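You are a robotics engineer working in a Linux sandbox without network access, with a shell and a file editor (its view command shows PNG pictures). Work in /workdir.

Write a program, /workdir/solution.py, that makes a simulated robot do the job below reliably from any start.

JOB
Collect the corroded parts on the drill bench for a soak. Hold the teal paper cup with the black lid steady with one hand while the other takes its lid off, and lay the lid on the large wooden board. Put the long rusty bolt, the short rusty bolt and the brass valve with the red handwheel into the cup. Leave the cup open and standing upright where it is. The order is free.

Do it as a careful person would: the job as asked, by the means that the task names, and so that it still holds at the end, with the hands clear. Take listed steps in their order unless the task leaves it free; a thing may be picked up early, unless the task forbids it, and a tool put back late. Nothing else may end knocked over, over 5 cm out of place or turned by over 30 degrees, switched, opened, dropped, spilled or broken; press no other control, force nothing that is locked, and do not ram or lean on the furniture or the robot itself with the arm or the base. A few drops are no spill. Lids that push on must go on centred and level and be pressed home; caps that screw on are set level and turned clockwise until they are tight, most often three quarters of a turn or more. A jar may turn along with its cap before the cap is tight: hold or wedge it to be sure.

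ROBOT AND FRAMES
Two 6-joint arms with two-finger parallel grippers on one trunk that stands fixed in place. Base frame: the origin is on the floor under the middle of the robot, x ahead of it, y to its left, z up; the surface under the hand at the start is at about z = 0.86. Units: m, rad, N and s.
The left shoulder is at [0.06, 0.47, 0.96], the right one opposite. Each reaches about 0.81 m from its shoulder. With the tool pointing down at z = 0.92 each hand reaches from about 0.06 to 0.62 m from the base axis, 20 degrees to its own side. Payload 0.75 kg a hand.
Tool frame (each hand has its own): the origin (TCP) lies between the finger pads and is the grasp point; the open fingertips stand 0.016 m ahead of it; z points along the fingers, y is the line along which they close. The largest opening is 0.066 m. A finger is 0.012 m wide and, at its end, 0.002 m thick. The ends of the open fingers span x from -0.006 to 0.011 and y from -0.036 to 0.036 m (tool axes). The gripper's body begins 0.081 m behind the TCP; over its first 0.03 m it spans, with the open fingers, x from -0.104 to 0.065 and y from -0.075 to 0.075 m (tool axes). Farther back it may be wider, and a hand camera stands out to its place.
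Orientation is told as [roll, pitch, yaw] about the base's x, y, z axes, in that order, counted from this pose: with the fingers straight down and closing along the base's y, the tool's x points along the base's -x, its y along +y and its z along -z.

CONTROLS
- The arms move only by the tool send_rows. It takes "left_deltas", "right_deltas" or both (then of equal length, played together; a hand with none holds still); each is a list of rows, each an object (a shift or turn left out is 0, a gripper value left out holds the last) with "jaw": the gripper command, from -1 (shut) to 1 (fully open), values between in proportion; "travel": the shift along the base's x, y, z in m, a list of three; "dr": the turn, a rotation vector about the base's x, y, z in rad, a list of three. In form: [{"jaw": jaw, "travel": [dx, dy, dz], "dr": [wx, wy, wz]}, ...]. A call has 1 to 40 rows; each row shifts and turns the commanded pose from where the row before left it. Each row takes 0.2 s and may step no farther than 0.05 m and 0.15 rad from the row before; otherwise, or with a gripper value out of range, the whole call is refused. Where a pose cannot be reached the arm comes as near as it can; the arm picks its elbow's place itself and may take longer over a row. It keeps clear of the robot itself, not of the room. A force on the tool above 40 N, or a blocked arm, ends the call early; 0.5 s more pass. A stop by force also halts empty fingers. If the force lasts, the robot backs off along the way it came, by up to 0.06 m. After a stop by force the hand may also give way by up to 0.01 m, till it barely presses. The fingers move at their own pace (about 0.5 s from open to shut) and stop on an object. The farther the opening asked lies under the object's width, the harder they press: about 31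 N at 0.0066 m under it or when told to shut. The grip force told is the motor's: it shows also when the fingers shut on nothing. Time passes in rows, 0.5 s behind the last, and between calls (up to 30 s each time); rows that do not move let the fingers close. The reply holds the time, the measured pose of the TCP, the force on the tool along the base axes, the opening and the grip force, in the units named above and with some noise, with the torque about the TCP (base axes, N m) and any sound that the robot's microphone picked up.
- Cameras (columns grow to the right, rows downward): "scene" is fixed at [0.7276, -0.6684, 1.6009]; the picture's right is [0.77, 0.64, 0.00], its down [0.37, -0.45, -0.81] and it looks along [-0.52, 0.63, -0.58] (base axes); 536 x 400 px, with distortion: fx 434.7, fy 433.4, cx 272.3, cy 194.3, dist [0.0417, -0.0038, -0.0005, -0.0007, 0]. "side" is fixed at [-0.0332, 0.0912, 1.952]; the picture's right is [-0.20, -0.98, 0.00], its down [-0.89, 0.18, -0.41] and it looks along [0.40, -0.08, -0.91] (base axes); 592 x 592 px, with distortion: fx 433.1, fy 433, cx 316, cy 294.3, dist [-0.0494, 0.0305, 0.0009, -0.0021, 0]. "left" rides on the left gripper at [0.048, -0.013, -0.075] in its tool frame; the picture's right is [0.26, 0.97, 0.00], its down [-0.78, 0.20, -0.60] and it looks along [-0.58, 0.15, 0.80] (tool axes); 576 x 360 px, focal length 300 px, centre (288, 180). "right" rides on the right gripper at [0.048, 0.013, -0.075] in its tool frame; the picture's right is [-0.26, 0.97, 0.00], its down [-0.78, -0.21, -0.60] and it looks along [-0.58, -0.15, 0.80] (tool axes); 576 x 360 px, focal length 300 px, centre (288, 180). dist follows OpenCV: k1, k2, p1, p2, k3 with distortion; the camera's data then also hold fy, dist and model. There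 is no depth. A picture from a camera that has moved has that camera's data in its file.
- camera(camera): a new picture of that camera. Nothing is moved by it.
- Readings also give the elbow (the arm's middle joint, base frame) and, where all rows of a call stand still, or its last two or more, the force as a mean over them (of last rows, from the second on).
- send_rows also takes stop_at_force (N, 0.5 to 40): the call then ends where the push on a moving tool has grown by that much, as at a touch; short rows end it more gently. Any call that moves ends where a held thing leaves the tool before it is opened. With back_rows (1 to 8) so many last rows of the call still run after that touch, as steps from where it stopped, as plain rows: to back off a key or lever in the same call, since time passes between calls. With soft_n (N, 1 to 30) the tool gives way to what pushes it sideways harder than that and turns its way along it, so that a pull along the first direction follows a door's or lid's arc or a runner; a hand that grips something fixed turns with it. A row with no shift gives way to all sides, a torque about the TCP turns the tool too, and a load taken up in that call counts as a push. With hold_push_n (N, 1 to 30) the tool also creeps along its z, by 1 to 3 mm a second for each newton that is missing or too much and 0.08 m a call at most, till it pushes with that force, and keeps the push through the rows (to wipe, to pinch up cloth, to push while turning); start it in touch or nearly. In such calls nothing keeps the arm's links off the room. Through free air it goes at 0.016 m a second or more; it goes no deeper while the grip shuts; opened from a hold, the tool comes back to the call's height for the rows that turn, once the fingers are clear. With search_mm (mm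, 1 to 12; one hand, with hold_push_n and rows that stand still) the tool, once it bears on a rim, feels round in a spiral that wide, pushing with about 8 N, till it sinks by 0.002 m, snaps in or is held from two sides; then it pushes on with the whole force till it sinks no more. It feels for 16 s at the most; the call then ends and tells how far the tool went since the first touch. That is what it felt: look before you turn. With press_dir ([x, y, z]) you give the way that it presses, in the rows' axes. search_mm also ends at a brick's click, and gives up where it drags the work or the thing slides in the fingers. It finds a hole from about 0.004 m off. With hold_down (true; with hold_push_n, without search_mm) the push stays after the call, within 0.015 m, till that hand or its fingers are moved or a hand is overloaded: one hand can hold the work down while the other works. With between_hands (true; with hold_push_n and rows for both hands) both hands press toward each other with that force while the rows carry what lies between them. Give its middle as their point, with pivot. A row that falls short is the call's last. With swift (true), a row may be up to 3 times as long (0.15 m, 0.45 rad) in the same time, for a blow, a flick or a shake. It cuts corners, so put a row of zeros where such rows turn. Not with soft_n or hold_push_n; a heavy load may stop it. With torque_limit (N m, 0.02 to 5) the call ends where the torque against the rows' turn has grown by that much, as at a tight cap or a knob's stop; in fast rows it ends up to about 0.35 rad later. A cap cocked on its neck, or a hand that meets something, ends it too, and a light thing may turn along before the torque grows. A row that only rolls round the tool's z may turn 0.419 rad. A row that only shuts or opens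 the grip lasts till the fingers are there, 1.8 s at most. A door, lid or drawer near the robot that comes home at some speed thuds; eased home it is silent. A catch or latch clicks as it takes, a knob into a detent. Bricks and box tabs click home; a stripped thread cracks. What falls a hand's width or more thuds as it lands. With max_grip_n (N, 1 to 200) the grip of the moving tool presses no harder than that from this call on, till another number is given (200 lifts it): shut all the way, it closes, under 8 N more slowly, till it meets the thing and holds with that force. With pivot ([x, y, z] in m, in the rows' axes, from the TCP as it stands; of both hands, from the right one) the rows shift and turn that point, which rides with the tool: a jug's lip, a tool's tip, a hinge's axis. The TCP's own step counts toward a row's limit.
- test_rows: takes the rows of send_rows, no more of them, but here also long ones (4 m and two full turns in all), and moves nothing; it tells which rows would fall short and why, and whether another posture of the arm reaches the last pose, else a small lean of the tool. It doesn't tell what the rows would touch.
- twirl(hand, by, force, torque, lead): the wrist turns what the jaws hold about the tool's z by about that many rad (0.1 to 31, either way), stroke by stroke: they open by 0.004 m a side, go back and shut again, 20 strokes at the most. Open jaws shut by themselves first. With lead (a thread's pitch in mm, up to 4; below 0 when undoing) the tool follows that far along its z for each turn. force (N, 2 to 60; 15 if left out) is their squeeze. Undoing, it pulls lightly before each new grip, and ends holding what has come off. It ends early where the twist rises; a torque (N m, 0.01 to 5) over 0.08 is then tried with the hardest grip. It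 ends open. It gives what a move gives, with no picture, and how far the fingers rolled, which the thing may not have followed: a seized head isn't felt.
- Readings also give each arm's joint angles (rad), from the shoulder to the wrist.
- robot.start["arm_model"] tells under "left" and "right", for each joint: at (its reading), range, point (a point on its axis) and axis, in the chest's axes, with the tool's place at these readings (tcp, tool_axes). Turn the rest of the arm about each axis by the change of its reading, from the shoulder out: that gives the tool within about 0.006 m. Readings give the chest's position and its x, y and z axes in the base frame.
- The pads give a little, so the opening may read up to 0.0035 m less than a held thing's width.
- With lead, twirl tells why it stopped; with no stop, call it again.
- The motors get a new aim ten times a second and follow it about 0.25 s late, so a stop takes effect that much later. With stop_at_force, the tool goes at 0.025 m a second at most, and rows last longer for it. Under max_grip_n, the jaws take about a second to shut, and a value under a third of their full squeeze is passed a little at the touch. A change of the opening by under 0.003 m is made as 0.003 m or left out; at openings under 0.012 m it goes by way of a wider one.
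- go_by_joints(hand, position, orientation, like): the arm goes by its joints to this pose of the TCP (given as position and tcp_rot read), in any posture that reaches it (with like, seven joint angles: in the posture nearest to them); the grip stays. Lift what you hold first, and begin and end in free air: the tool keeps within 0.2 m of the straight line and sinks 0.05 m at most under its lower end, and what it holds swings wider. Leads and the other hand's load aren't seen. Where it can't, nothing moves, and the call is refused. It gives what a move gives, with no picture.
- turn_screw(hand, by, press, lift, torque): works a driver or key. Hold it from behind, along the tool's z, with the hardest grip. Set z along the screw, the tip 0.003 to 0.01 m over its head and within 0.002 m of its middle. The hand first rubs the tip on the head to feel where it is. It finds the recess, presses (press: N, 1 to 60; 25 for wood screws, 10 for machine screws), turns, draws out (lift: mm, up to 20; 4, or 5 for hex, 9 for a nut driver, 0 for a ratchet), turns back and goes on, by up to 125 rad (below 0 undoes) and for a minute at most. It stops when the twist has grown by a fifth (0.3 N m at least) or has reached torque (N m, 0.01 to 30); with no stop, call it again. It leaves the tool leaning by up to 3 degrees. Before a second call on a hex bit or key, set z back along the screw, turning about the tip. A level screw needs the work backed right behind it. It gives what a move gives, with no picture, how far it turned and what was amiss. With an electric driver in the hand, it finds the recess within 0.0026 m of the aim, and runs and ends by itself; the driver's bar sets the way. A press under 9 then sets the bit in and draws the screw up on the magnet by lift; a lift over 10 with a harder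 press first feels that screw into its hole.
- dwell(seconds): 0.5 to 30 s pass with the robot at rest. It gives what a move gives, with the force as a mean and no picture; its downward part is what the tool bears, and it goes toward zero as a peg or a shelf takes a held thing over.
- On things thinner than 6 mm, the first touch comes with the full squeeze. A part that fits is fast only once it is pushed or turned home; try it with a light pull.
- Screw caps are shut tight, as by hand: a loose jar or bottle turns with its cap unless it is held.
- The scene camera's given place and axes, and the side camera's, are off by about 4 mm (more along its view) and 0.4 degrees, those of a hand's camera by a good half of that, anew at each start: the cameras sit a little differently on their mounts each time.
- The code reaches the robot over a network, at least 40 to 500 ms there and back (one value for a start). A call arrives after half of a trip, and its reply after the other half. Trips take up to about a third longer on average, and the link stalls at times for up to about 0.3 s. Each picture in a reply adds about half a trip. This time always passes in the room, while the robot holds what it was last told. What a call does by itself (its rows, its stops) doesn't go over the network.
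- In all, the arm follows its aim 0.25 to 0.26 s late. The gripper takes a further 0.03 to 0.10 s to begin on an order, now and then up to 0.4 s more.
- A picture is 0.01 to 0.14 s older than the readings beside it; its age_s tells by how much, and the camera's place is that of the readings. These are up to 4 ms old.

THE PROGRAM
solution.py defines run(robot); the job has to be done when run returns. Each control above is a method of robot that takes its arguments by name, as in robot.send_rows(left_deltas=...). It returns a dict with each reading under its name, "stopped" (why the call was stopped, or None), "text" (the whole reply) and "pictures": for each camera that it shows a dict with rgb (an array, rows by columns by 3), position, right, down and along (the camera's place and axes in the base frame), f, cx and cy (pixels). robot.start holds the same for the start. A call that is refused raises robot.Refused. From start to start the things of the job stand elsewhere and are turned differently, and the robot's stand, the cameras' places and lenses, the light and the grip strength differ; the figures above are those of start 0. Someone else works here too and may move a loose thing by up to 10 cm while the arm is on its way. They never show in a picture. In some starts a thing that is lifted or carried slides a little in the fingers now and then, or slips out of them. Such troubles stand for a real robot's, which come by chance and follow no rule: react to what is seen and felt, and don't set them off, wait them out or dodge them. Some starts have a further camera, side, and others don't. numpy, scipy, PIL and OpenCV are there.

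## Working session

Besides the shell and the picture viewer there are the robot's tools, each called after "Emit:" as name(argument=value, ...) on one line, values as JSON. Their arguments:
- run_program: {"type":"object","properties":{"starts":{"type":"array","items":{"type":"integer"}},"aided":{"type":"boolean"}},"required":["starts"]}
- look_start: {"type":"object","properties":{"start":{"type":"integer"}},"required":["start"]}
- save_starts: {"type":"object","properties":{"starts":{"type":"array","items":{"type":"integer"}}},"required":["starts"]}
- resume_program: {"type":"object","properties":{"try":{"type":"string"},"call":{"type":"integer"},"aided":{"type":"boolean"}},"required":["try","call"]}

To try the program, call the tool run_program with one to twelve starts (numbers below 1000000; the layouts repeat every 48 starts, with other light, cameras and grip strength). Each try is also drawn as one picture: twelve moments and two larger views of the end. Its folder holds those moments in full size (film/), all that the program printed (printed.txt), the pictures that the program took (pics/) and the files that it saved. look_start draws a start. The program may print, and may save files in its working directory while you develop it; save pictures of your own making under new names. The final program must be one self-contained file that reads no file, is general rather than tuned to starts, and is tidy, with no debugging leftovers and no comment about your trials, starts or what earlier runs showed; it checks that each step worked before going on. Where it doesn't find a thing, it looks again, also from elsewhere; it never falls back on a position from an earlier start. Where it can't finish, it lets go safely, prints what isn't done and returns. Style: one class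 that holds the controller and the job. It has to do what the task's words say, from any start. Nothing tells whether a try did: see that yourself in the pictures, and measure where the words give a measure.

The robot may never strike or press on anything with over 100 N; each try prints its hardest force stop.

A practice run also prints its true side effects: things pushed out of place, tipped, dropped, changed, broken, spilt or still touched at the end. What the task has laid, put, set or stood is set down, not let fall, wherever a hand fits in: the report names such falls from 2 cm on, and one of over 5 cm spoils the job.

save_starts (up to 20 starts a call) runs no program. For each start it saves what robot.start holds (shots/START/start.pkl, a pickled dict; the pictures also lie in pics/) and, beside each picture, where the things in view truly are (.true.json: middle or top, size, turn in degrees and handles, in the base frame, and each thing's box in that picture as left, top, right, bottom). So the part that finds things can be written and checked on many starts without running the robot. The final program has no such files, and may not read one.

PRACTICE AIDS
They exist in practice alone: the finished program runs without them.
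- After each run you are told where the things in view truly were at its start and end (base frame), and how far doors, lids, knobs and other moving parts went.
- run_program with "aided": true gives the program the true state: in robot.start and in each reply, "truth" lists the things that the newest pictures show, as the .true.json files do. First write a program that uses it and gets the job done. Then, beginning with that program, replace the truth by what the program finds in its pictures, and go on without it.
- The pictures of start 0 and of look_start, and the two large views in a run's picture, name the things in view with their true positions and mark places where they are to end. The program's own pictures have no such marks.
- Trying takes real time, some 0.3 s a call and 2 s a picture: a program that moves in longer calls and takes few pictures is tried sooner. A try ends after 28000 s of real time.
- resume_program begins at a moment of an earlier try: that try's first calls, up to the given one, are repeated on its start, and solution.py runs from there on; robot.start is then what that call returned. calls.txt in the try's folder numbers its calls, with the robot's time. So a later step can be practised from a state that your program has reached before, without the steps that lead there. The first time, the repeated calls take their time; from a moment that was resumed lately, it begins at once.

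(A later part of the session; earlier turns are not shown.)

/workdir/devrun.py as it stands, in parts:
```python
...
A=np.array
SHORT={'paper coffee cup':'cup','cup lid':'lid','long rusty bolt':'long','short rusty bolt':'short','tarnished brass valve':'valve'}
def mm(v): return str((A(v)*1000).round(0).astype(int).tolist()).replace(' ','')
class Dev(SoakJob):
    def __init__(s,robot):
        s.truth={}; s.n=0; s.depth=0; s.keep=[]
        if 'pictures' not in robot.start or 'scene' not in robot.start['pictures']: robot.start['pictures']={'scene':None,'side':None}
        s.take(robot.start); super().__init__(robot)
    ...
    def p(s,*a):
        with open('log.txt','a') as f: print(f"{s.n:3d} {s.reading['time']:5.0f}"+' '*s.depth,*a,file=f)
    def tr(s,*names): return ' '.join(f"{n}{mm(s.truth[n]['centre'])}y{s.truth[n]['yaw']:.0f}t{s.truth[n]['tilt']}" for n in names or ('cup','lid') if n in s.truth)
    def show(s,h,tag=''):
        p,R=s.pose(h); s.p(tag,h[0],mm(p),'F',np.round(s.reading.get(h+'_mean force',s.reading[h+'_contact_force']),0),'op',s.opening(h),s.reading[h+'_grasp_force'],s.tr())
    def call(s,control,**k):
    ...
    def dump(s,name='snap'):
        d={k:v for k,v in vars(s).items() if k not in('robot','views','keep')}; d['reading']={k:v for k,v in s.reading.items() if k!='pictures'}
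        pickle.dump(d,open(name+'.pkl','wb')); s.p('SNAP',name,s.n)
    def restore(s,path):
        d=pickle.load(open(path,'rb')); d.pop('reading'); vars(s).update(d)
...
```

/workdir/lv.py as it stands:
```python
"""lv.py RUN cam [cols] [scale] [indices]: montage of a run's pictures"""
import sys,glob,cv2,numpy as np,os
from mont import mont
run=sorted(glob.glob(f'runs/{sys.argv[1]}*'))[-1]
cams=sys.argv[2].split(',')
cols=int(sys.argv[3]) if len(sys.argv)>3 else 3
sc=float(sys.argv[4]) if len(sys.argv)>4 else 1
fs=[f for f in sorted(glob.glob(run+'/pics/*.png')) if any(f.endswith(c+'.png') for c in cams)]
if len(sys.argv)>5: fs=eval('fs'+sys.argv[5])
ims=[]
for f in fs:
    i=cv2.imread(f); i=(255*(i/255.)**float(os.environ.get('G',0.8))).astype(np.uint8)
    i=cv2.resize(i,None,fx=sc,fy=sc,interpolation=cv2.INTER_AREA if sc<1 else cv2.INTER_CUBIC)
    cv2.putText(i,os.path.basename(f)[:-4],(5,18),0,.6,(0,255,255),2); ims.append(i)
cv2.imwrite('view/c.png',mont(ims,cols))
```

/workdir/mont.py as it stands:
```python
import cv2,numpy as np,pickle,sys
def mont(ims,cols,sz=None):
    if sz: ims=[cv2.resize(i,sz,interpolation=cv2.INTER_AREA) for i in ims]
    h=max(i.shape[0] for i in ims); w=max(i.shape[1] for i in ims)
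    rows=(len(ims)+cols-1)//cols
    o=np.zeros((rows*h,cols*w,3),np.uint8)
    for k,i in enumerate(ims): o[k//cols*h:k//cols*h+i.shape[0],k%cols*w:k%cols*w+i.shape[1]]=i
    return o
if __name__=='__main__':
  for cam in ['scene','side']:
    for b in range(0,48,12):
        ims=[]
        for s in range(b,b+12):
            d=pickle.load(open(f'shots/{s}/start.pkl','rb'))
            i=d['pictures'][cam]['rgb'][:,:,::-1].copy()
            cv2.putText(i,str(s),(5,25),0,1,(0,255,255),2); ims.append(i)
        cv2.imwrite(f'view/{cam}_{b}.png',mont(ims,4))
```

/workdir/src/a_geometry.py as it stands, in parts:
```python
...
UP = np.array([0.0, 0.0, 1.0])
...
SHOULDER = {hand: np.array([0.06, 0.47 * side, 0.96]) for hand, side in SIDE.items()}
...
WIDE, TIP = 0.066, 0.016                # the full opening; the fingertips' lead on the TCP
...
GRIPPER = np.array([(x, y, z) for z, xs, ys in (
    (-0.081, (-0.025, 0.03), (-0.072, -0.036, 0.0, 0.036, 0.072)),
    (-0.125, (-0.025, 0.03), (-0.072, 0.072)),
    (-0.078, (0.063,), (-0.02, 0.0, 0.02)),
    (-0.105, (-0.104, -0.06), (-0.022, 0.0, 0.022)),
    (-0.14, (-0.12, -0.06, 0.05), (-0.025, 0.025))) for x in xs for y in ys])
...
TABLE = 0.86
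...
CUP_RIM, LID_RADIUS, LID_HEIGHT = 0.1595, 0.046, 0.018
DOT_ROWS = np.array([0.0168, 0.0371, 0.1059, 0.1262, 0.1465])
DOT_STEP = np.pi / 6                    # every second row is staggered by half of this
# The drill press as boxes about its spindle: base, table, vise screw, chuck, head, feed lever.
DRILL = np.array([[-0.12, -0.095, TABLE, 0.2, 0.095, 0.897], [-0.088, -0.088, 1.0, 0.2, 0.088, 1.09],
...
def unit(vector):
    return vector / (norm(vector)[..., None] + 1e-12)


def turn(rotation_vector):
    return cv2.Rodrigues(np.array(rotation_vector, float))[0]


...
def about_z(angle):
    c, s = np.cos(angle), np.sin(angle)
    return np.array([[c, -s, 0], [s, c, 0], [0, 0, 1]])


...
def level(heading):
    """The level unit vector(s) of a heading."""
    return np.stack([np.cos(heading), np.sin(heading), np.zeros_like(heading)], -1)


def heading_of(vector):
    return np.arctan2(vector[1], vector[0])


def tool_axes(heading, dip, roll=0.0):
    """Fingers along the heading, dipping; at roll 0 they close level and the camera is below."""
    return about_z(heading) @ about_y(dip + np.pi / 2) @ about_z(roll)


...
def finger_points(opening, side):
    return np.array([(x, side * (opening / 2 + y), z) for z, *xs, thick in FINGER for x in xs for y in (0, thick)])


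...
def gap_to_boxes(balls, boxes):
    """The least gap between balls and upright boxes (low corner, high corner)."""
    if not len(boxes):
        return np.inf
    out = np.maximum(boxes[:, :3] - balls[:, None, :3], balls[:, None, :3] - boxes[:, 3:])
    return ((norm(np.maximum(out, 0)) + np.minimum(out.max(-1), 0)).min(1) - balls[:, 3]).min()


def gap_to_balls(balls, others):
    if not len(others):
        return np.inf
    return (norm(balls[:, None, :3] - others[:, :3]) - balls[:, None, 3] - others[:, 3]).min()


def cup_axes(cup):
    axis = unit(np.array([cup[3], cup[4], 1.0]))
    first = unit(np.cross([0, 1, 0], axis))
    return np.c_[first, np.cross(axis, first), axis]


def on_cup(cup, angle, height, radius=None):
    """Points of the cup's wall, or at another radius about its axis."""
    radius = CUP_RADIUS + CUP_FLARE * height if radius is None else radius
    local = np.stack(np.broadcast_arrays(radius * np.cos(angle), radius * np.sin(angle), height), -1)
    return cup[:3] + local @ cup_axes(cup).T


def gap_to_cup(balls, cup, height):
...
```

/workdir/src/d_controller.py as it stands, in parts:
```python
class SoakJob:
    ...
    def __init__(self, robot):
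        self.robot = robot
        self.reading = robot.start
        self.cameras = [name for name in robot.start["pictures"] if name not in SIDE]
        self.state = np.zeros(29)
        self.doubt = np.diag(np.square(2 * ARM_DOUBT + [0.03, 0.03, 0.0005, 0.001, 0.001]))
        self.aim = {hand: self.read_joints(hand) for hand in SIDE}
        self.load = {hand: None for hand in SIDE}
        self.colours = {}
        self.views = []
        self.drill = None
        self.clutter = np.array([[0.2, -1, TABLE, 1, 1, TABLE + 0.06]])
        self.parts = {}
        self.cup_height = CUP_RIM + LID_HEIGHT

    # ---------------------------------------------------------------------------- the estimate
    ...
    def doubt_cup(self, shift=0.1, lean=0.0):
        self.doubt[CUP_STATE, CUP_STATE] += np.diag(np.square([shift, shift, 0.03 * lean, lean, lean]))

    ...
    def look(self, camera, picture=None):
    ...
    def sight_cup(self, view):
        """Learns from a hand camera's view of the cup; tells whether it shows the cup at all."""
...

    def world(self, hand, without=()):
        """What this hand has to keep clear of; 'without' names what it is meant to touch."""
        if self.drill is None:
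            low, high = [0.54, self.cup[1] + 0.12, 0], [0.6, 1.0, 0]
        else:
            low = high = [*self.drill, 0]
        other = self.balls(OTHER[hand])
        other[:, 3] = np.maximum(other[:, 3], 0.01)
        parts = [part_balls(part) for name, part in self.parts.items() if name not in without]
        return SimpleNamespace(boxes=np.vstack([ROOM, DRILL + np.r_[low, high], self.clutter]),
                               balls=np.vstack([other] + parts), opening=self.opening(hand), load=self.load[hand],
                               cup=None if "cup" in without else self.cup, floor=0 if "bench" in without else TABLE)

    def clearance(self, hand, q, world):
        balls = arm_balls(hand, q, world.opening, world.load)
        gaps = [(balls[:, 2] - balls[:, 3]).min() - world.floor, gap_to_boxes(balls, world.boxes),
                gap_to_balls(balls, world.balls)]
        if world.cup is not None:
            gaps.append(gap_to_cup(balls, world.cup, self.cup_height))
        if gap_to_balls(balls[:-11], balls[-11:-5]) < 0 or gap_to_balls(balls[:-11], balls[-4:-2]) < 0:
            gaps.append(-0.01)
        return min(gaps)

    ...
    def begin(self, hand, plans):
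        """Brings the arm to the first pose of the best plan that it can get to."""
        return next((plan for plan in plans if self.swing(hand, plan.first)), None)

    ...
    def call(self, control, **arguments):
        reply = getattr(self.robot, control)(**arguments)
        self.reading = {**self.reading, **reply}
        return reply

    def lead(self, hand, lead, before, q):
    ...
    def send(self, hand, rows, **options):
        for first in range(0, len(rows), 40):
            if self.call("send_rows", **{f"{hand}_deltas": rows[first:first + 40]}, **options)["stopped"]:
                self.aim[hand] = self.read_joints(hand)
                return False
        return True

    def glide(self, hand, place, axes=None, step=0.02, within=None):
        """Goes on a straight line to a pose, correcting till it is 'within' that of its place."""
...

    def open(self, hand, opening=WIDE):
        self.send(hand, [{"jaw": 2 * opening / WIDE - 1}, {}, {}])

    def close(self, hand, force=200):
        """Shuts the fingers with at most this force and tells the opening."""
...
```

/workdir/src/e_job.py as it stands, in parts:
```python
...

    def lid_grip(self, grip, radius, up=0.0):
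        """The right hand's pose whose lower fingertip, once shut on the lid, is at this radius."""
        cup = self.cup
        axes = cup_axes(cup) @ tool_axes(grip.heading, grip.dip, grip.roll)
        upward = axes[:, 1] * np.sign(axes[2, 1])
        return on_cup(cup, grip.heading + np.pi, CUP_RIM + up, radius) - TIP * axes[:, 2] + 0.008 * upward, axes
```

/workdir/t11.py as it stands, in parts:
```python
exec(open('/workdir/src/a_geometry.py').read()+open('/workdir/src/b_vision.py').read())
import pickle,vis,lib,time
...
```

View /workdir/view/c.png

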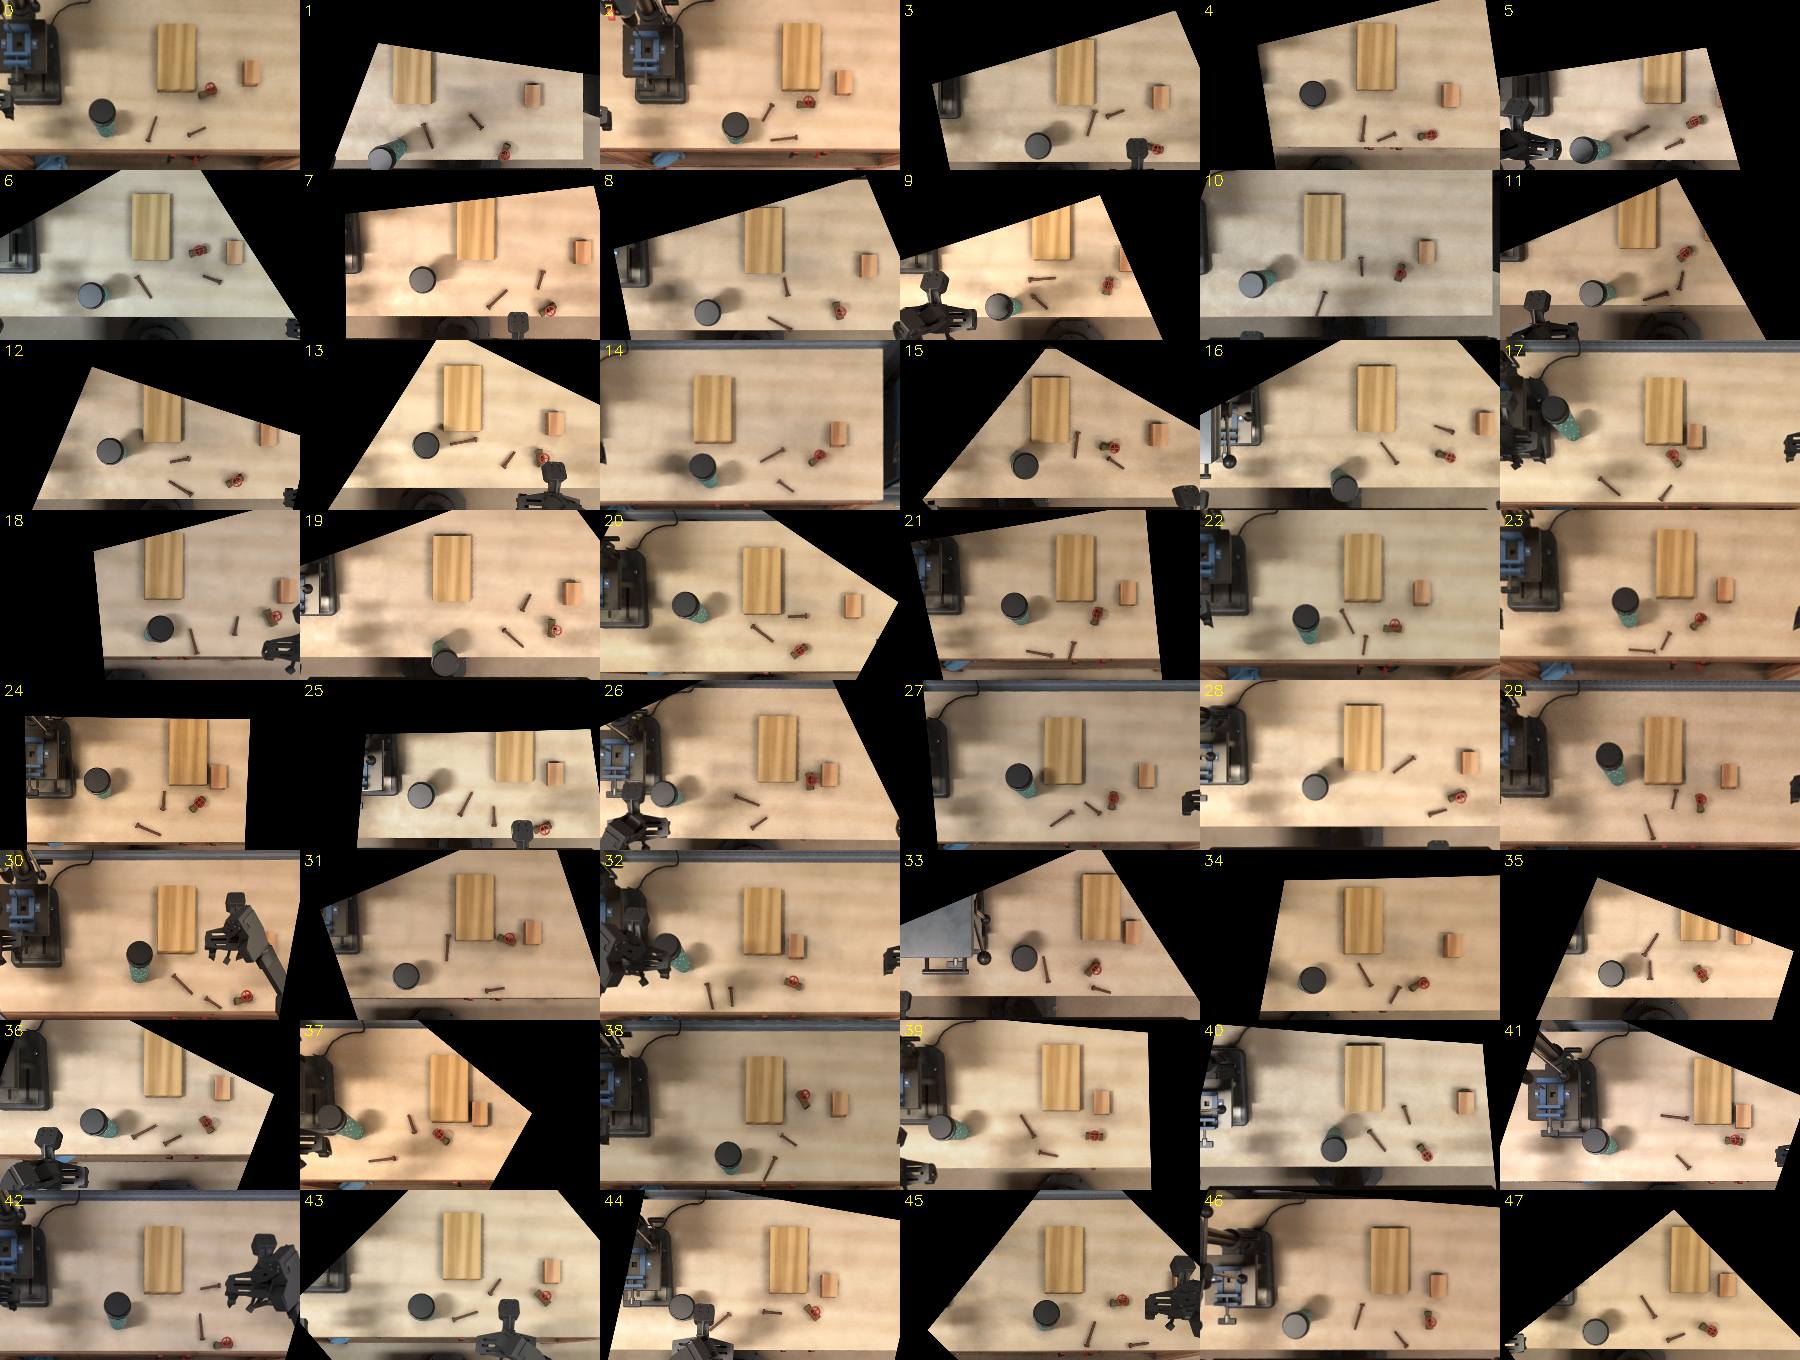

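```bash
cd /workdir; python - <<'E'
import re
s=open('src/a_geometry.py').read()
s=s.replace('''# The drill press as boxes''','''# Each part as balls about its middle on the bench (along, across, up, radius); then where it is
# gripped (along, up) and how wide the fingers are before and after.
PARTS = {
    "long bolt": SimpleNamespace(grip=(0.032, 0.008), wide=0.034, held=(0.006, 0.024), balls=np.array(
        [(x, 0, 0.008, 0.006) for x in np.linspace(-0.049, 0.043, 12)] + [(0.048, 0, 0.0095, 0.0095)])),
    "short bolt": SimpleNamespace(grip=(0.017, 0.008), wide=0.034, held=(0.006, 0.024), balls=np.array(
        [(x, 0, 0.008, 0.006) for x in np.linspace(-0.034, 0.028, 8)] + [(0.033, 0, 0.0095, 0.0095)])),
    "valve": SimpleNamespace(grip=(0.026, 0.014), wide=0.052, held=(0.018, 0.046), balls=np.array(
        [(x, 0, 0.014, 0.015) for x in (-0.022, 0, 0.022)] + [(0, 0, 0.036, 0.008)]
        + [(0.016 * np.cos(a), 0.016 * np.sin(a), 0.052, 0.004) for a in np.arange(8) * np.pi / 4]))}
BOARD_TOP = TABLE + 0.03
# The drill press as boxes''')
s+='''

def part_axes(part):
    return about_z(part.heading)


def part_balls(part):
    balls = PARTS[part.name].balls
    return np.c_[[*part.place, TABLE] + balls[:, :3] @ part_axes(part).T, balls[:, 3]]


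def in_tool(balls, place, axes):
    return np.c_[(balls[:, :3] - place) @ axes, balls[:, 3]]


'''
open('src/a_geometry.py','w').write(s)

s=open('src/d_controller.py').read()
s=s.replace('''    def world(self, hand, without=()):
        """What this hand has to keep clear of; 'without' names what it is meant to touch."""''','''    def world(self, hand, without=(), opening=None):
        """What this hand has to keep clear of; 'without' names what it is meant to touch."""''')
s=s.replace('''balls=np.vstack([other] + parts), opening=self.opening(hand), load=self.load[hand],
                               cup=None if "cup" in without else self.cup, floor=0 if "bench" in without else TABLE)''','''balls=np.vstack([other] + parts), opening=opening or self.opening(hand),
                               load=None if "load" in without else self.load[hand], without=without, cup=self.cup)''')
s=s.replace('''        gaps = [(balls[:, 2] - balls[:, 3]).min() - world.floor, gap_to_boxes(balls, world.boxes),
                gap_to_balls(balls, world.balls)]
        if world.cup is not None:
            gaps.append(gap_to_cup(balls, world.cup, self.cup_height))
''','''        body = np.vstack([balls[32:32 + len(GRIPPER)], balls[-11:]])
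        over_bench, by_cup = (body if name in world.without else balls for name in ("bench", "cup"))
        gaps = [(over_bench[:, 2] - over_bench[:, 3]).min() - TABLE, gap_to_boxes(balls, world.boxes),
                gap_to_balls(balls, world.balls), gap_to_cup(by_cup, world.cup, self.cup_height)]
''')
s=s.replace('''    def open(self, hand, opening=WIDE):
        self.send(hand, [{"jaw": 2 * opening / WIDE - 1}, {}, {}])
''','''    def open(self, hand, opening=WIDE):
        self.send(hand, [{"jaw": 2 * opening / WIDE - 1}, {}, {}], max_grip_n=200)
''')
s=s.replace('''        self.reading = {**self.reading, **reply}
''','''        self.reading = {**self.reading, **reply}
        self.lid_loose |= "heard: pop" in reply["text"]
''')
s=s.replace('''        self.cup_height = CUP_RIM + LID_HEIGHT
''','''        self.board = None
        self.cup_height = CUP_RIM + LID_HEIGHT
        self.lid_loose = False
''')
open('src/d_controller.py','w').write(s)

s=open('src/e_job.py').read()
s=s[:s.index('    def lid_grip')]
s+='''    def lid_grip(self, grip, radius, up, opening):
        """The right hand's pose with its lower fingertip at this radius and height above the rim."""
        axes = cup_axes(self.cup) @ tool_axes(grip.heading, LID_DIP, grip.roll)
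        upward = axes[:, 1] * np.sign(axes[2, 1])
        tip = on_cup(self.cup, grip.heading + np.pi, CUP_RIM + up, radius)
        return tip - TIP * axes[:, 2] + opening / 2 * upward, axes

    def lid_plans(self):
        outward = heading_of(self.cup[:3] - SHOULDER["right"])
        options = [SimpleNamespace(heading=outward + by, roll=roll, cost=abs(by))
                   for by in np.arange(-0.6, 0.61, 0.1) for roll in (np.pi / 2, -np.pi / 2)]
        for option in options:
            option.poses = [self.lid_grip(option, *where, 0.056) for where in ((0.09, -0.007), (0.042, -0.007))]
            option.poses += [self.lid_grip(option, *where, 0.03) for where in ((0.018, 0.011), (0.03, 0.05))]
        return self.plan("right", options, self.world("right", ("cup",), 0.056))

    def take_lid(self, press):
        """Prises the lid's edge up with the lower finger, slides that under it and shuts the grip."""
        self.open("right", 0.056)
        grip = self.begin("right", self.lid_plans())
        if grip is None:
            return False
        self.doubt_cup(0.003, 0.03)
        self.sight_cup(self.look("right"))
        self.glide("right", *self.lid_grip(grip, 0.055, -0.009, 0.056), step=0.01, within=0.0015)
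        self.glide("right", *self.lid_grip(grip, 0.043 - press, -0.006, 0.056), step=0.004, within=0.0012)
        self.show("right", "pressed")
        for opening in np.arange(0.048, 0.025, -0.004):
            self.open("right", opening)
            self.show("right", "pry")
            if self.lid_loose:
                break
        else:
            self.glide("right", *self.lid_grip(grip, 0.09, 0.0, opening), step=0.01)
            return False
        for radius in (0.036, 0.018):
            self.glide("right", *self.lid_grip(grip, radius, 0.01, opening), step=0.002)
            self.show("right", "scoop"); self.look("right")
        self.close("right", 10)
        self.show("right", "closed")
        self.glide("right", *self.lid_grip(grip, 0.025, 0.055, 0.016), step=0.005)
        self.show("right", "lifted")
        if not 0.011 < self.opening("right") < 0.022:
            return False
        ring = [(0.034 * np.cos(a), 0, LID_LEAD + 0.034 * np.sin(a), 0.014) for a in np.arange(10) * np.pi / 5]
        self.load["right"], self.cup_height = np.array(ring), CUP_RIM
        return True

    def lay_lid(self):
        """Sets the lid's far edge on the board and lowers its near edge on the opening finger."""
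        (near, right), (far, left) = self.board
        options, roll = [], np.pi / 2 * np.sign(self.pose("right")[1][2, 1])
        for along, by, dip in product((0.075, 0.105, 0.135), np.arange(-0.9, 0.91, 0.3), (0.45, 0.55, 0.7)):
            spot = np.array([near + along, (right + left) / 2, BOARD_TOP])
            heading = heading_of(spot - SHOULDER["right"]) + by
            axes = tool_axes(heading, dip, np.pi / 2)
            if axes[2, 1] * roll < 0:
                axes = tool_axes(heading, dip, -np.pi / 2)
            edge = spot + LID_RADIUS * level(heading) + 0.003 * UP
            place = edge - (LID_LEAD + LID_RADIUS) * axes[:, 2] + 0.008 * np.sign(roll) * axes[:, 1]
            back = place - 0.035 * level(heading) + 0.004 * UP
            options.append(SimpleNamespace(cost=0.3 * abs(by) + 3 * dip + 2 * along, poses=[
                (place + 0.06 * UP, axes), (place, axes), (back, axes), (back + 0.06 * UP, axes)]))
        plan = self.begin("right", self.plan("right", options, self.world("right", ("load",), WIDE), 0.004))
        if plan is None or self.opening("right") < 0.011:
            return False
        self.glide("right", plan.poses[1][0] + 0.012 * UP, plan.poses[1][1], step=0.01, within=0.002)
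        self.glide("right", *plan.poses[1], step=0.004)
        self.show("right", "lid down"); self.look("right")
        for opening in (0.025, 0.04, 0.055, WIDE):
            self.open("right", opening)
            self.show("right", "open")
        self.load["right"] = None
        for pose in plan.poses[2:]:
            self.glide("right", *pose, step=0.005)
            self.show("right", "away"); self.look("right")
        return True

    # ------------------------------------------------------------------------------- the parts

    def part_grip(self, part, grip, back=0.0):
        """The pose that grips a part near one end, the fingers tilted toward its other end."""
        shape, end = PARTS[part.name], level(part.heading + grip.end)
        axes = turn(grip.lean * end) @ tool_axes(part.heading + grip.end + np.pi, np.pi / 2 - grip.tilt, grip.roll)
        point = np.r_[part.place, TABLE + shape.grip[1]] + shape.grip[0] * end
        fingers = np.vstack([finger_points(shape.wide, side) for side in (1, -1)]) @ axes.T
        depth = min((shape.grip[1] - 0.001 + fingers[:, 2].min()) / -axes[2, 2], -0.003)
        inward = unit((SHOULDER[grip.hand] - point) * [1, 1, 0])
        return point + (depth - back) * axes[:, 2] + 0.3 * max(back - 0.03, 0) * inward, axes

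    def drop_options(self, load, down):
        """Ways for the right hand to lower a load, held along 'down' (tool axes), into the cup."""
        mouth, options = on_cup(self.cup, 0, CUP_RIM, 0), []
        outward = heading_of(mouth - SHOULDER["right"])
        bulky = np.ptp(load[:, :3] - np.outer(load[:, :3] @ down, down), axis=0).max() > 0.02
        for by, slant in product(np.arange(-0.6, 0.61, 0.15), (0, -0.15) if bulky else (0, -0.15, -0.3, 0.15)):
            dip = np.arcsin(down[2]) + slant
            axes = tool_axes(outward + by, dip, 0 if down[0] > 0 else np.pi)
            balls = load[:, :3] @ axes.T
            middle = ((balls + load[:, 3:]).max(0) + (balls - load[:, 3:]).min(0)) / 2
            reach = 0.044 + middle @ -level(outward + by)
            low = max(0.018 + 0.18 * reach - reach * np.tan(dip), 0.016 * np.sin(dip) - 0.02)
            place = mouth - middle * [1, 1, 0] + low * UP
            above = place + (0.018 - low - (balls[:, 2] - load[:, 3]).min()) * UP
            away = place + 0.03 * UP - 0.05 * axes[:, 2]
            options.append(SimpleNamespace(cost=0.5 * abs(by) + 2 * abs(slant),
                                           poses=[(above, axes), (place, axes), (away, axes)]))
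        return options

    def pick_plans(self, hand, part):
        """The best grips of a part; the right hand's must also suit for putting it into the cup."""
        options = []
        for end, roll, tilt, lean in product((0, np.pi), (0, np.pi), (0, 0.25, 0.5, 0.75), (0, -0.17, 0.17)):
            if part.name == "valve" and tilt < 0.2:
                continue
            grip = SimpleNamespace(hand=hand, end=end, roll=roll, tilt=tilt, lean=lean)
            grip.cost = 0.3 * (end > 0 and part.name != "valve") + abs(tilt - 0.3) + 4 * abs(lean) + 0.1 * roll
            grip.poses = [self.part_grip(part, grip, back) for back in (0.09, 0.03, 0)]
            options.append(grip)
        plans = self.plan(hand, options, self.world(hand, ("bench", part.name), PARTS[part.name].wide), 0.004, 10)
        return [plan for plan in plans if hand == "left" or self.drop_plans(*self.grasped(part, plan), 1)][:4]

    def grasped(self, part, grip):
        """A gripped part as balls in the tool frame, and the way to its free end."""
        place, axes = self.part_grip(part, grip)
        return in_tool(part_balls(part), place, axes), -level(part.heading + grip.end) @ axes

    def drop_plans(self, load, down, keep=4):
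        return self.plan("right", self.drop_options(load, down), self.world("right", ("cup", "load"), 0.04), 0.004, keep)

    def pick(self, hand, name):
        part = self.parts[name]
        self.open(hand, PARTS[name].wide)
        grip = self.begin(hand, self.pick_plans(hand, part))
        if grip is None:
            return None
        self.p("grip", name, {k: v for k, v in vars(grip).items() if k not in ("poses", "first")})
        self.look(hand)
        self.glide(hand, *self.part_grip(part, grip, 0.03), step=0.01, within=0.002)
        self.look(hand)
        self.glide(hand, *self.part_grip(part, grip), step=0.004, within=0.0015)
        self.close(hand)
        self.show(hand, "closed " + mm(self.pose(hand)[0] - self.part_grip(part, grip)[0])); self.look(hand)
        for back in (0.03, 0.09):
            self.glide(hand, *self.part_grip(part, grip, back), step=0.008)
        self.show(hand, "lifted"); self.look(hand)
        low, high = PARTS[name].held
        if not low < self.opening(hand) < high:
            return None
        del self.parts[name]
        self.load[hand], down = self.grasped(part, grip)
        return down

    def put_in_cup(self, name, down):
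        plan = self.begin("right", self.drop_plans(self.load["right"], down))
        if plan is None:
            return False
        self.glide("right", *plan.poses[0], step=0.01, within=0.002)
        self.show("right", "above"); self.look("right"); self.look("side")
        self.glide("right", *plan.poses[1], step=0.006, within=0.004)
        self.show("right", "in " + mm(self.pose("right")[0] - plan.poses[1][0])); self.look("right")
        self.open("right", self.opening("right") + 0.018)
        self.load["right"] = None
        self.glide("right", *plan.poses[2], step=0.01)
        self.show("right", "away"); self.look("right")
        return True
'''
open('src/e_job.py','w').write(s)
s=open('src/a_geometry.py').read()
s=s.replace('''DOT_ROWS =''','''LID_DIP, LID_LEAD = 0.21, 0.047         # the fingers' dip under the lid; its middle's lead on the TCP
DOT_ROWS =''',1)
open('src/a_geometry.py','w').write(s)

s=open('devrun.py').read()
s=s.replace("SHORT={'paper coffee cup':'cup','cup lid':'lid','long rusty bolt':'long','short rusty bolt':'short','tarnished brass valve':'valve'}","SHORT={'paper coffee cup':'cup','cup lid':'lid','long rusty bolt':'long bolt','short rusty bolt':'short bolt','tarnished brass valve':'valve'}")
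s=s.replace("s.opening(h),s.reading[h+'_grasp_force'],s.tr())","s.opening(h),s.reading[h+'_grasp_force'],s.tr(*s.watch))").replace("s.keep=[]","s.keep=[]; s.watch=()")
s=s.replace("np.round(s.reading.get(h+'_mean force',s.reading[h+'_contact_force']),0)","np.round(s.reading[h+'_contact_force'],0)")
open('devrun.py','w').write(s)
E
cat > solution.py <<'E'
import sys; sys.path.insert(0,'/workdir')
from devrun import *
def run(robot):
    j=Dev(robot); j.restore('/workdir/runs/017_start2/snap.pkl'); h='right'
    j.board=((.52,-.275),(.78,-.125)); j.clutter=A([[.52,-.275,TABLE,.78,-.125,.89],[.505,-.4,TABLE,.595,-.34,.89]])
    for n,(x,y,a) in {'long bolt':(.328,-.134,96),'short bolt':(.433,-.069,150),'valve':(.464,-.221,-88)}.items():
        j.parts[n]=SimpleNamespace(name=n,place=A([x,y])-.002,heading=np.radians(a))
    j.p('take',j.take_lid(0)); j.p('lay',j.lay_lid()); j.dump('lid')
    j.clutter=np.vstack([j.clutter,[.55,-.25,.89,.65,-.15,.91]])
    for n in PARTS:
        j.watch=('cup',n)
        down=j.pick(h,n); j.p('pick',down)
        if down is not None: j.p('put',j.put_in_cup(n,down))
    j.look('side');j.show(h)
E
```

```text
(no output)
```

Emit:
resume_program(try="017_start2", call=49, aided=true)

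```text
start 2: the program ran to its end; ended at 232 s after 117 calls; force stops 0; side effects: coffee cup is still touched; picture: runs/024_start2/film.png
truly, at the start (base frame, m): paper coffee cup middle [0.338, 0.06, 0.941], turned 4.0 degrees; long rusty bolt middle [0.328, -0.134, 0.868], turned 96.0 degrees; short rusty bolt middle [0.433, -0.069, 0.868], turned 150.0 degrees; tarnished brass valve middle [0.464, -0.221, 0.888], turned -88.0 degrees; drill vise screw middle [0.453, 0.355, 1.07], turned to -0.0 degrees (shut 0.0, open 2520.0); drill vise jaw middle [0.53, 0.355, 1.069], slid to -0.0 (shut 0.0, open 0.028); drill press switch middle [0.52, 0.355, 1.331], turned to -0.0 degrees (shut 0.0, open 50.0); drill press chuck middle [0.585, 0.355, 1.212], turned to 0.0 degrees (shut 0.0, open 360.0); drill press table middle [0.59, 0.355, 1.041], slid to 0.06 (shut 0.0, open 0.08); drill press quill middle [0.585, 0.355, 1.303], slid to -0.0 (shut 0.0, open 0.07); pine block middle [0.55, -0.37, 0.875], turned 0.0 degrees; drill press feed lever middle [0.62, 0.269, 1.33], turned to -0.0 degrees (shut 0.0, open 160.0); cup lid middle [0.338, 0.06, 1.032], turned 4.0 degrees
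truly, at the end (base frame, m): paper coffee cup middle [0.339, 0.055, 0.941], turned 2.0 degrees; long rusty bolt middle [0.338, 0.04, 0.92], turned -112.0 degrees; short rusty bolt middle [0.33, 0.07, 0.905], turned 150.0 degrees; tarnished brass valve middle [0.34, 0.053, 0.985], turned -131.0 degrees; spring clamp handle middle [0.33, -0.205, 0.712], turned to -0.2 degrees (shut -28.0, open 14.0); spring clamp middle [0.296, -0.205, 0.711], turned 0.0 degrees; drill vise screw middle [0.453, 0.355, 1.07], turned to -0.0 degrees (shut 0.0, open 2520.0); drill vise jaw middle [0.53, 0.355, 1.069], slid to -0.0 (shut 0.0, open 0.028); cup lid middle [0.605, -0.206, 0.898], turned -17.0 degrees; drill press table middle [0.59, 0.355, 1.041], slid to 0.06 (shut 0.0, open 0.08); oak board middle [0.65, -0.2, 0.875], turned 0.0 degrees; spring clamp handle middle [0.33, -0.33, 0.712], turned to -0.2 degrees (shut -28.0, open 14.0); spring clamp middle [0.296, -0.33, 0.711], turned 0.0 degrees; drill press chuck middle [0.585, 0.355, 1.212], turned to 0.0 degrees (shut 0.0, open 360.0)
truly, parts that move: drill vise screw turns from 0 (shut) to 2520 (open) degrees: -0 at the start, -0 to -0 on the way, -0 at the end; drill vise jaw slides from 0 (shut) to 28 (open) mm: -0 at the start, -0 to -0 on the way, -0 at the end; drill press switch turns from 0 (shut) to 50 (open) degrees: -0 at the start, -0 to -0 on the way, -0 at the end; drill press chuck turns from 0 (shut) to 360 (open) degrees: 0 at the start, 0 to 0 on the way, 0 at the end; drill press table slides from 0 (shut) to 80 (open) mm: 60 at the start, 60 to 60 on the way, 60 at the end; drill press quill slides from 0 (shut) to 70 (open) mm: -0 at the start, -0 to -0 on the way, -0 at the end; drill press feed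 lever turns from 0 (shut) to 160 (open) degrees: -0 at the start, -0 to -0 on the way, -0 at the end; spring clamp handle turns from -28 (shut) to 14 (open) degrees: -0.2 at the start, -0.2 to -0.2 on the way, -0.2 at the end
```

```bash
cd /workdir; cat runs/024*/log.txt | cut -c1-220; cat runs/024*/printed.txt | tail
```

```text
 53    72 sight right True False [336,55,940] [0.2 0.2] cup[338,57,941]y3t0
 58    80 pressed r [320,5,1046] F [ 0.  2. -7.] op 0.056 0.1 cup[339,57,941]y3t0 lid[339,57,1032]y3t0
 59    82 pry r [319,5,1047] F [ 1.  1. -9.] op 0.0481 0.4 cup[339,57,941]y3t1 lid[339,58,1032]y3t1
 60    83 pry r [321,5,1048] F [ 5.  3. -7.] op 0.0441 0.2 cup[339,57,942]y3t1 lid[340,59,1032]y3t1
 61    84 pry r [320,5,1048] F [ 0. -0. -8.] op 0.0401 0.0 cup[339,57,942]y3t1 lid[340,59,1033]y3t1
 62    86 NOTE send_rows None ['heard: pop']
 62    86 pry r [320,5,1049] F [-0.  2. -7.] op 0.0362 0.0 cup[339,57,942]y3t1 lid[341,59,1033]y3t4
 63    88 scoop r [324,8,1052] F [ -7. -12.  -0.] op 0.0362 0.0 cup[340,57,944]y3t2 lid[343,63,1035]y4t5
 65    91 scoop r [328,27,1053] F [ -8. -13.   0.] op 0.0361 0.0 cup[340,59,943]y3t3 lid[348,69,1035]y8t9
 68    95 closed r [328,28,1052] F [-2. -7.  1.] op 0.0154 8.5 cup[339,59,943]y3t3 lid[351,71,1041]y10t14
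 69    98 lifted r [326,17,1083] F [ 1.  0. -9.] op 0.0154 8.1 cup[339,59,943]y3t3 lid[349,61,1071]y10t14
 69    98 take True
 73   104 lid down r [570,-224,941] F [ 2. -1.  5.] op 0.0154 8.3 cup[339,58,942]y3t3 lid[608,-200,923]y-22t27
 75   106 open r [570,-223,940] F [-2. -1.  3.] op 0.0254 0.1 cup[339,58,942]y3t3 lid[608,-201,917]y-25t26
 76   107 open r [570,-223,940] F [-0. -1.  5.] op 0.0404 0.0 cup[339,58,942]y3t3 lid[606,-202,914]y-23t21
 77   109 open r [569,-222,939] F [-5.  1.  4.] op 0.0554 0.1 cup[339,58,942]y3t2 lid[604,-203,909]y-23t15
 78   110 open r [569,-222,938] F [-2.  0.  5.] op 0.066 0.0 cup[339,58,942]y3t2 lid[603,-204,907]y-22t12
 79   113 away r [545,-248,943] F [15.  5. -7.] op 0.066 0.1 cup[339,58,942]y3t2 lid[605,-206,898]y-17t0
 81   116 away r [546,-249,1003] F [ 1.  0. -9.] op 0.066 0.0 cup[339,58,942]y3t2 lid[605,-206,898]y-17t0
 82   116 lay True
 82   116 SNAP lid 82
 86   124 grip long bolt {'hand': 'right', 'end': 0, 'roll': 0, 'tilt': 0.25, 'lean': 0, 'cost': np.float64(0.3681494895961114)}
 92   132 closed [-1,0,1] r [321,-101,878] F [ 3.  8. 14.] op 0.0109 31.2 cup[339,57,942]y2t2 long bolt[327,-135,868]y96t2
 95   136 lifted r [310,-95,967] F [  1.   2. -11.] op 0.0109 30.7 cup[340,57,942]y2t2 long bolt[316,-127,956]y96t2
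 96   136 pick [-0.9689 -0.      0.2474]
101   144 above r [335,48,1128] F [-10. -12.  -4.] op 0.0109 30.9 cup[340,56,942]y2t2 long bolt[340,61,1092]y90t88
104   149 in [1,-1,-1] r [336,46,1035] F [0. 3. 5.] op 0.0109 31.2 cup[340,56,942]y2t1 long bolt[342,58,999]y88t87
107   153 away r [324,1,1077] F [ 9. 12. -4.] op 0.0289 0.1 cup[339,56,941]y2t1 long bolt[342,56,920]y17t90
108   153 put True
112   161 grip short bolt {'hand': 'right', 'end': 0, 'roll': 0, 'tilt': 0.25, 'lean': 0, 'cost': np.float64(0.5789229170650858)}
119   170 closed [-1,0,0] r [413,-61,878] F [-5. -4.  8.] op 0.0108 31.3 cup[339,56,941]y2t1 short bolt[433,-69,868]y150t3
122   175 lifted r [381,-64,964] F [ 2.  0. -9.] op 0.0108 31.0 cup[339,56,941]y2t1 short bolt[400,-72,953]y150t3
123   175 pick [-0.9689 -0.      0.2474]
127   182 above r [334,46,1099] F [ 6.  6. -6.] op 0.0108 31.7 cup[339,56,941]y2t1 short bolt[339,59,1079]y88t87
130   185 in [0,-1,-2] r [336,46,1035] F [0. 2. 6.] op 0.0108 31.5 cup[339,56,941]y2t1 short bolt[341,59,1015]y87t87
133   189 away r [326,0,1077] F [ 9. 14. -2.] op 0.0288 0.0 cup[339,55,941]y2t1 short bolt[341,58,1013]y19t90
134   189 put True
138   198 grip valve {'hand': 'right', 'end': 3.141592653589793, 'roll': 0, 'tilt': 0.25, 'lean': 0, 'cost': np.float64(0.29681460309958413)}
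150   212 closed [0,2,0] r [461,-194,878] F [-8. -5.  2.] op 0.0295 31.0 cup[339,56,941]y2t1 valve[464,-222,889]y-89t2
153   217 lifted r [443,-183,965] F [  3.   0. -12.] op 0.0295 30.8 cup[339,56,941]y2t0 valve[446,-209,976]y-89t2
154   217 pick [-0.9689  0.      0.2474]
155   220 REFUSED go_by_joints it found no way there; nothing moved
157   223 above r [342,65,1104] F [  3.   3. -10.] op 0.0296 30.9 cup[339,55,941]y2t0 valve[342,58,1075]y85t92
160   227 in [-1,0,3] r [341,67,1038] F [0. 1. 8.] op 0.0295 30.7 cup[339,55,941]y2t0 valve[342,59,1009]y83t92
163   231 away r [331,19,1076] F [ 9. 15. -3.] op 0.0475 0.0 cup[339,55,941]y2t0 valve[340,53,985]y-131t72
164   231 put True
165   231  r [331,19,1076] F [ 9. 15. -3.] op 0.0475 0.0 cup[339,55,941]y2t0 valve[340,53,985]y-131t72
```

```bash
cd /workdir; python lv.py 024 right 4 0.75 '[3:27]'
```

```text
(no output)
```

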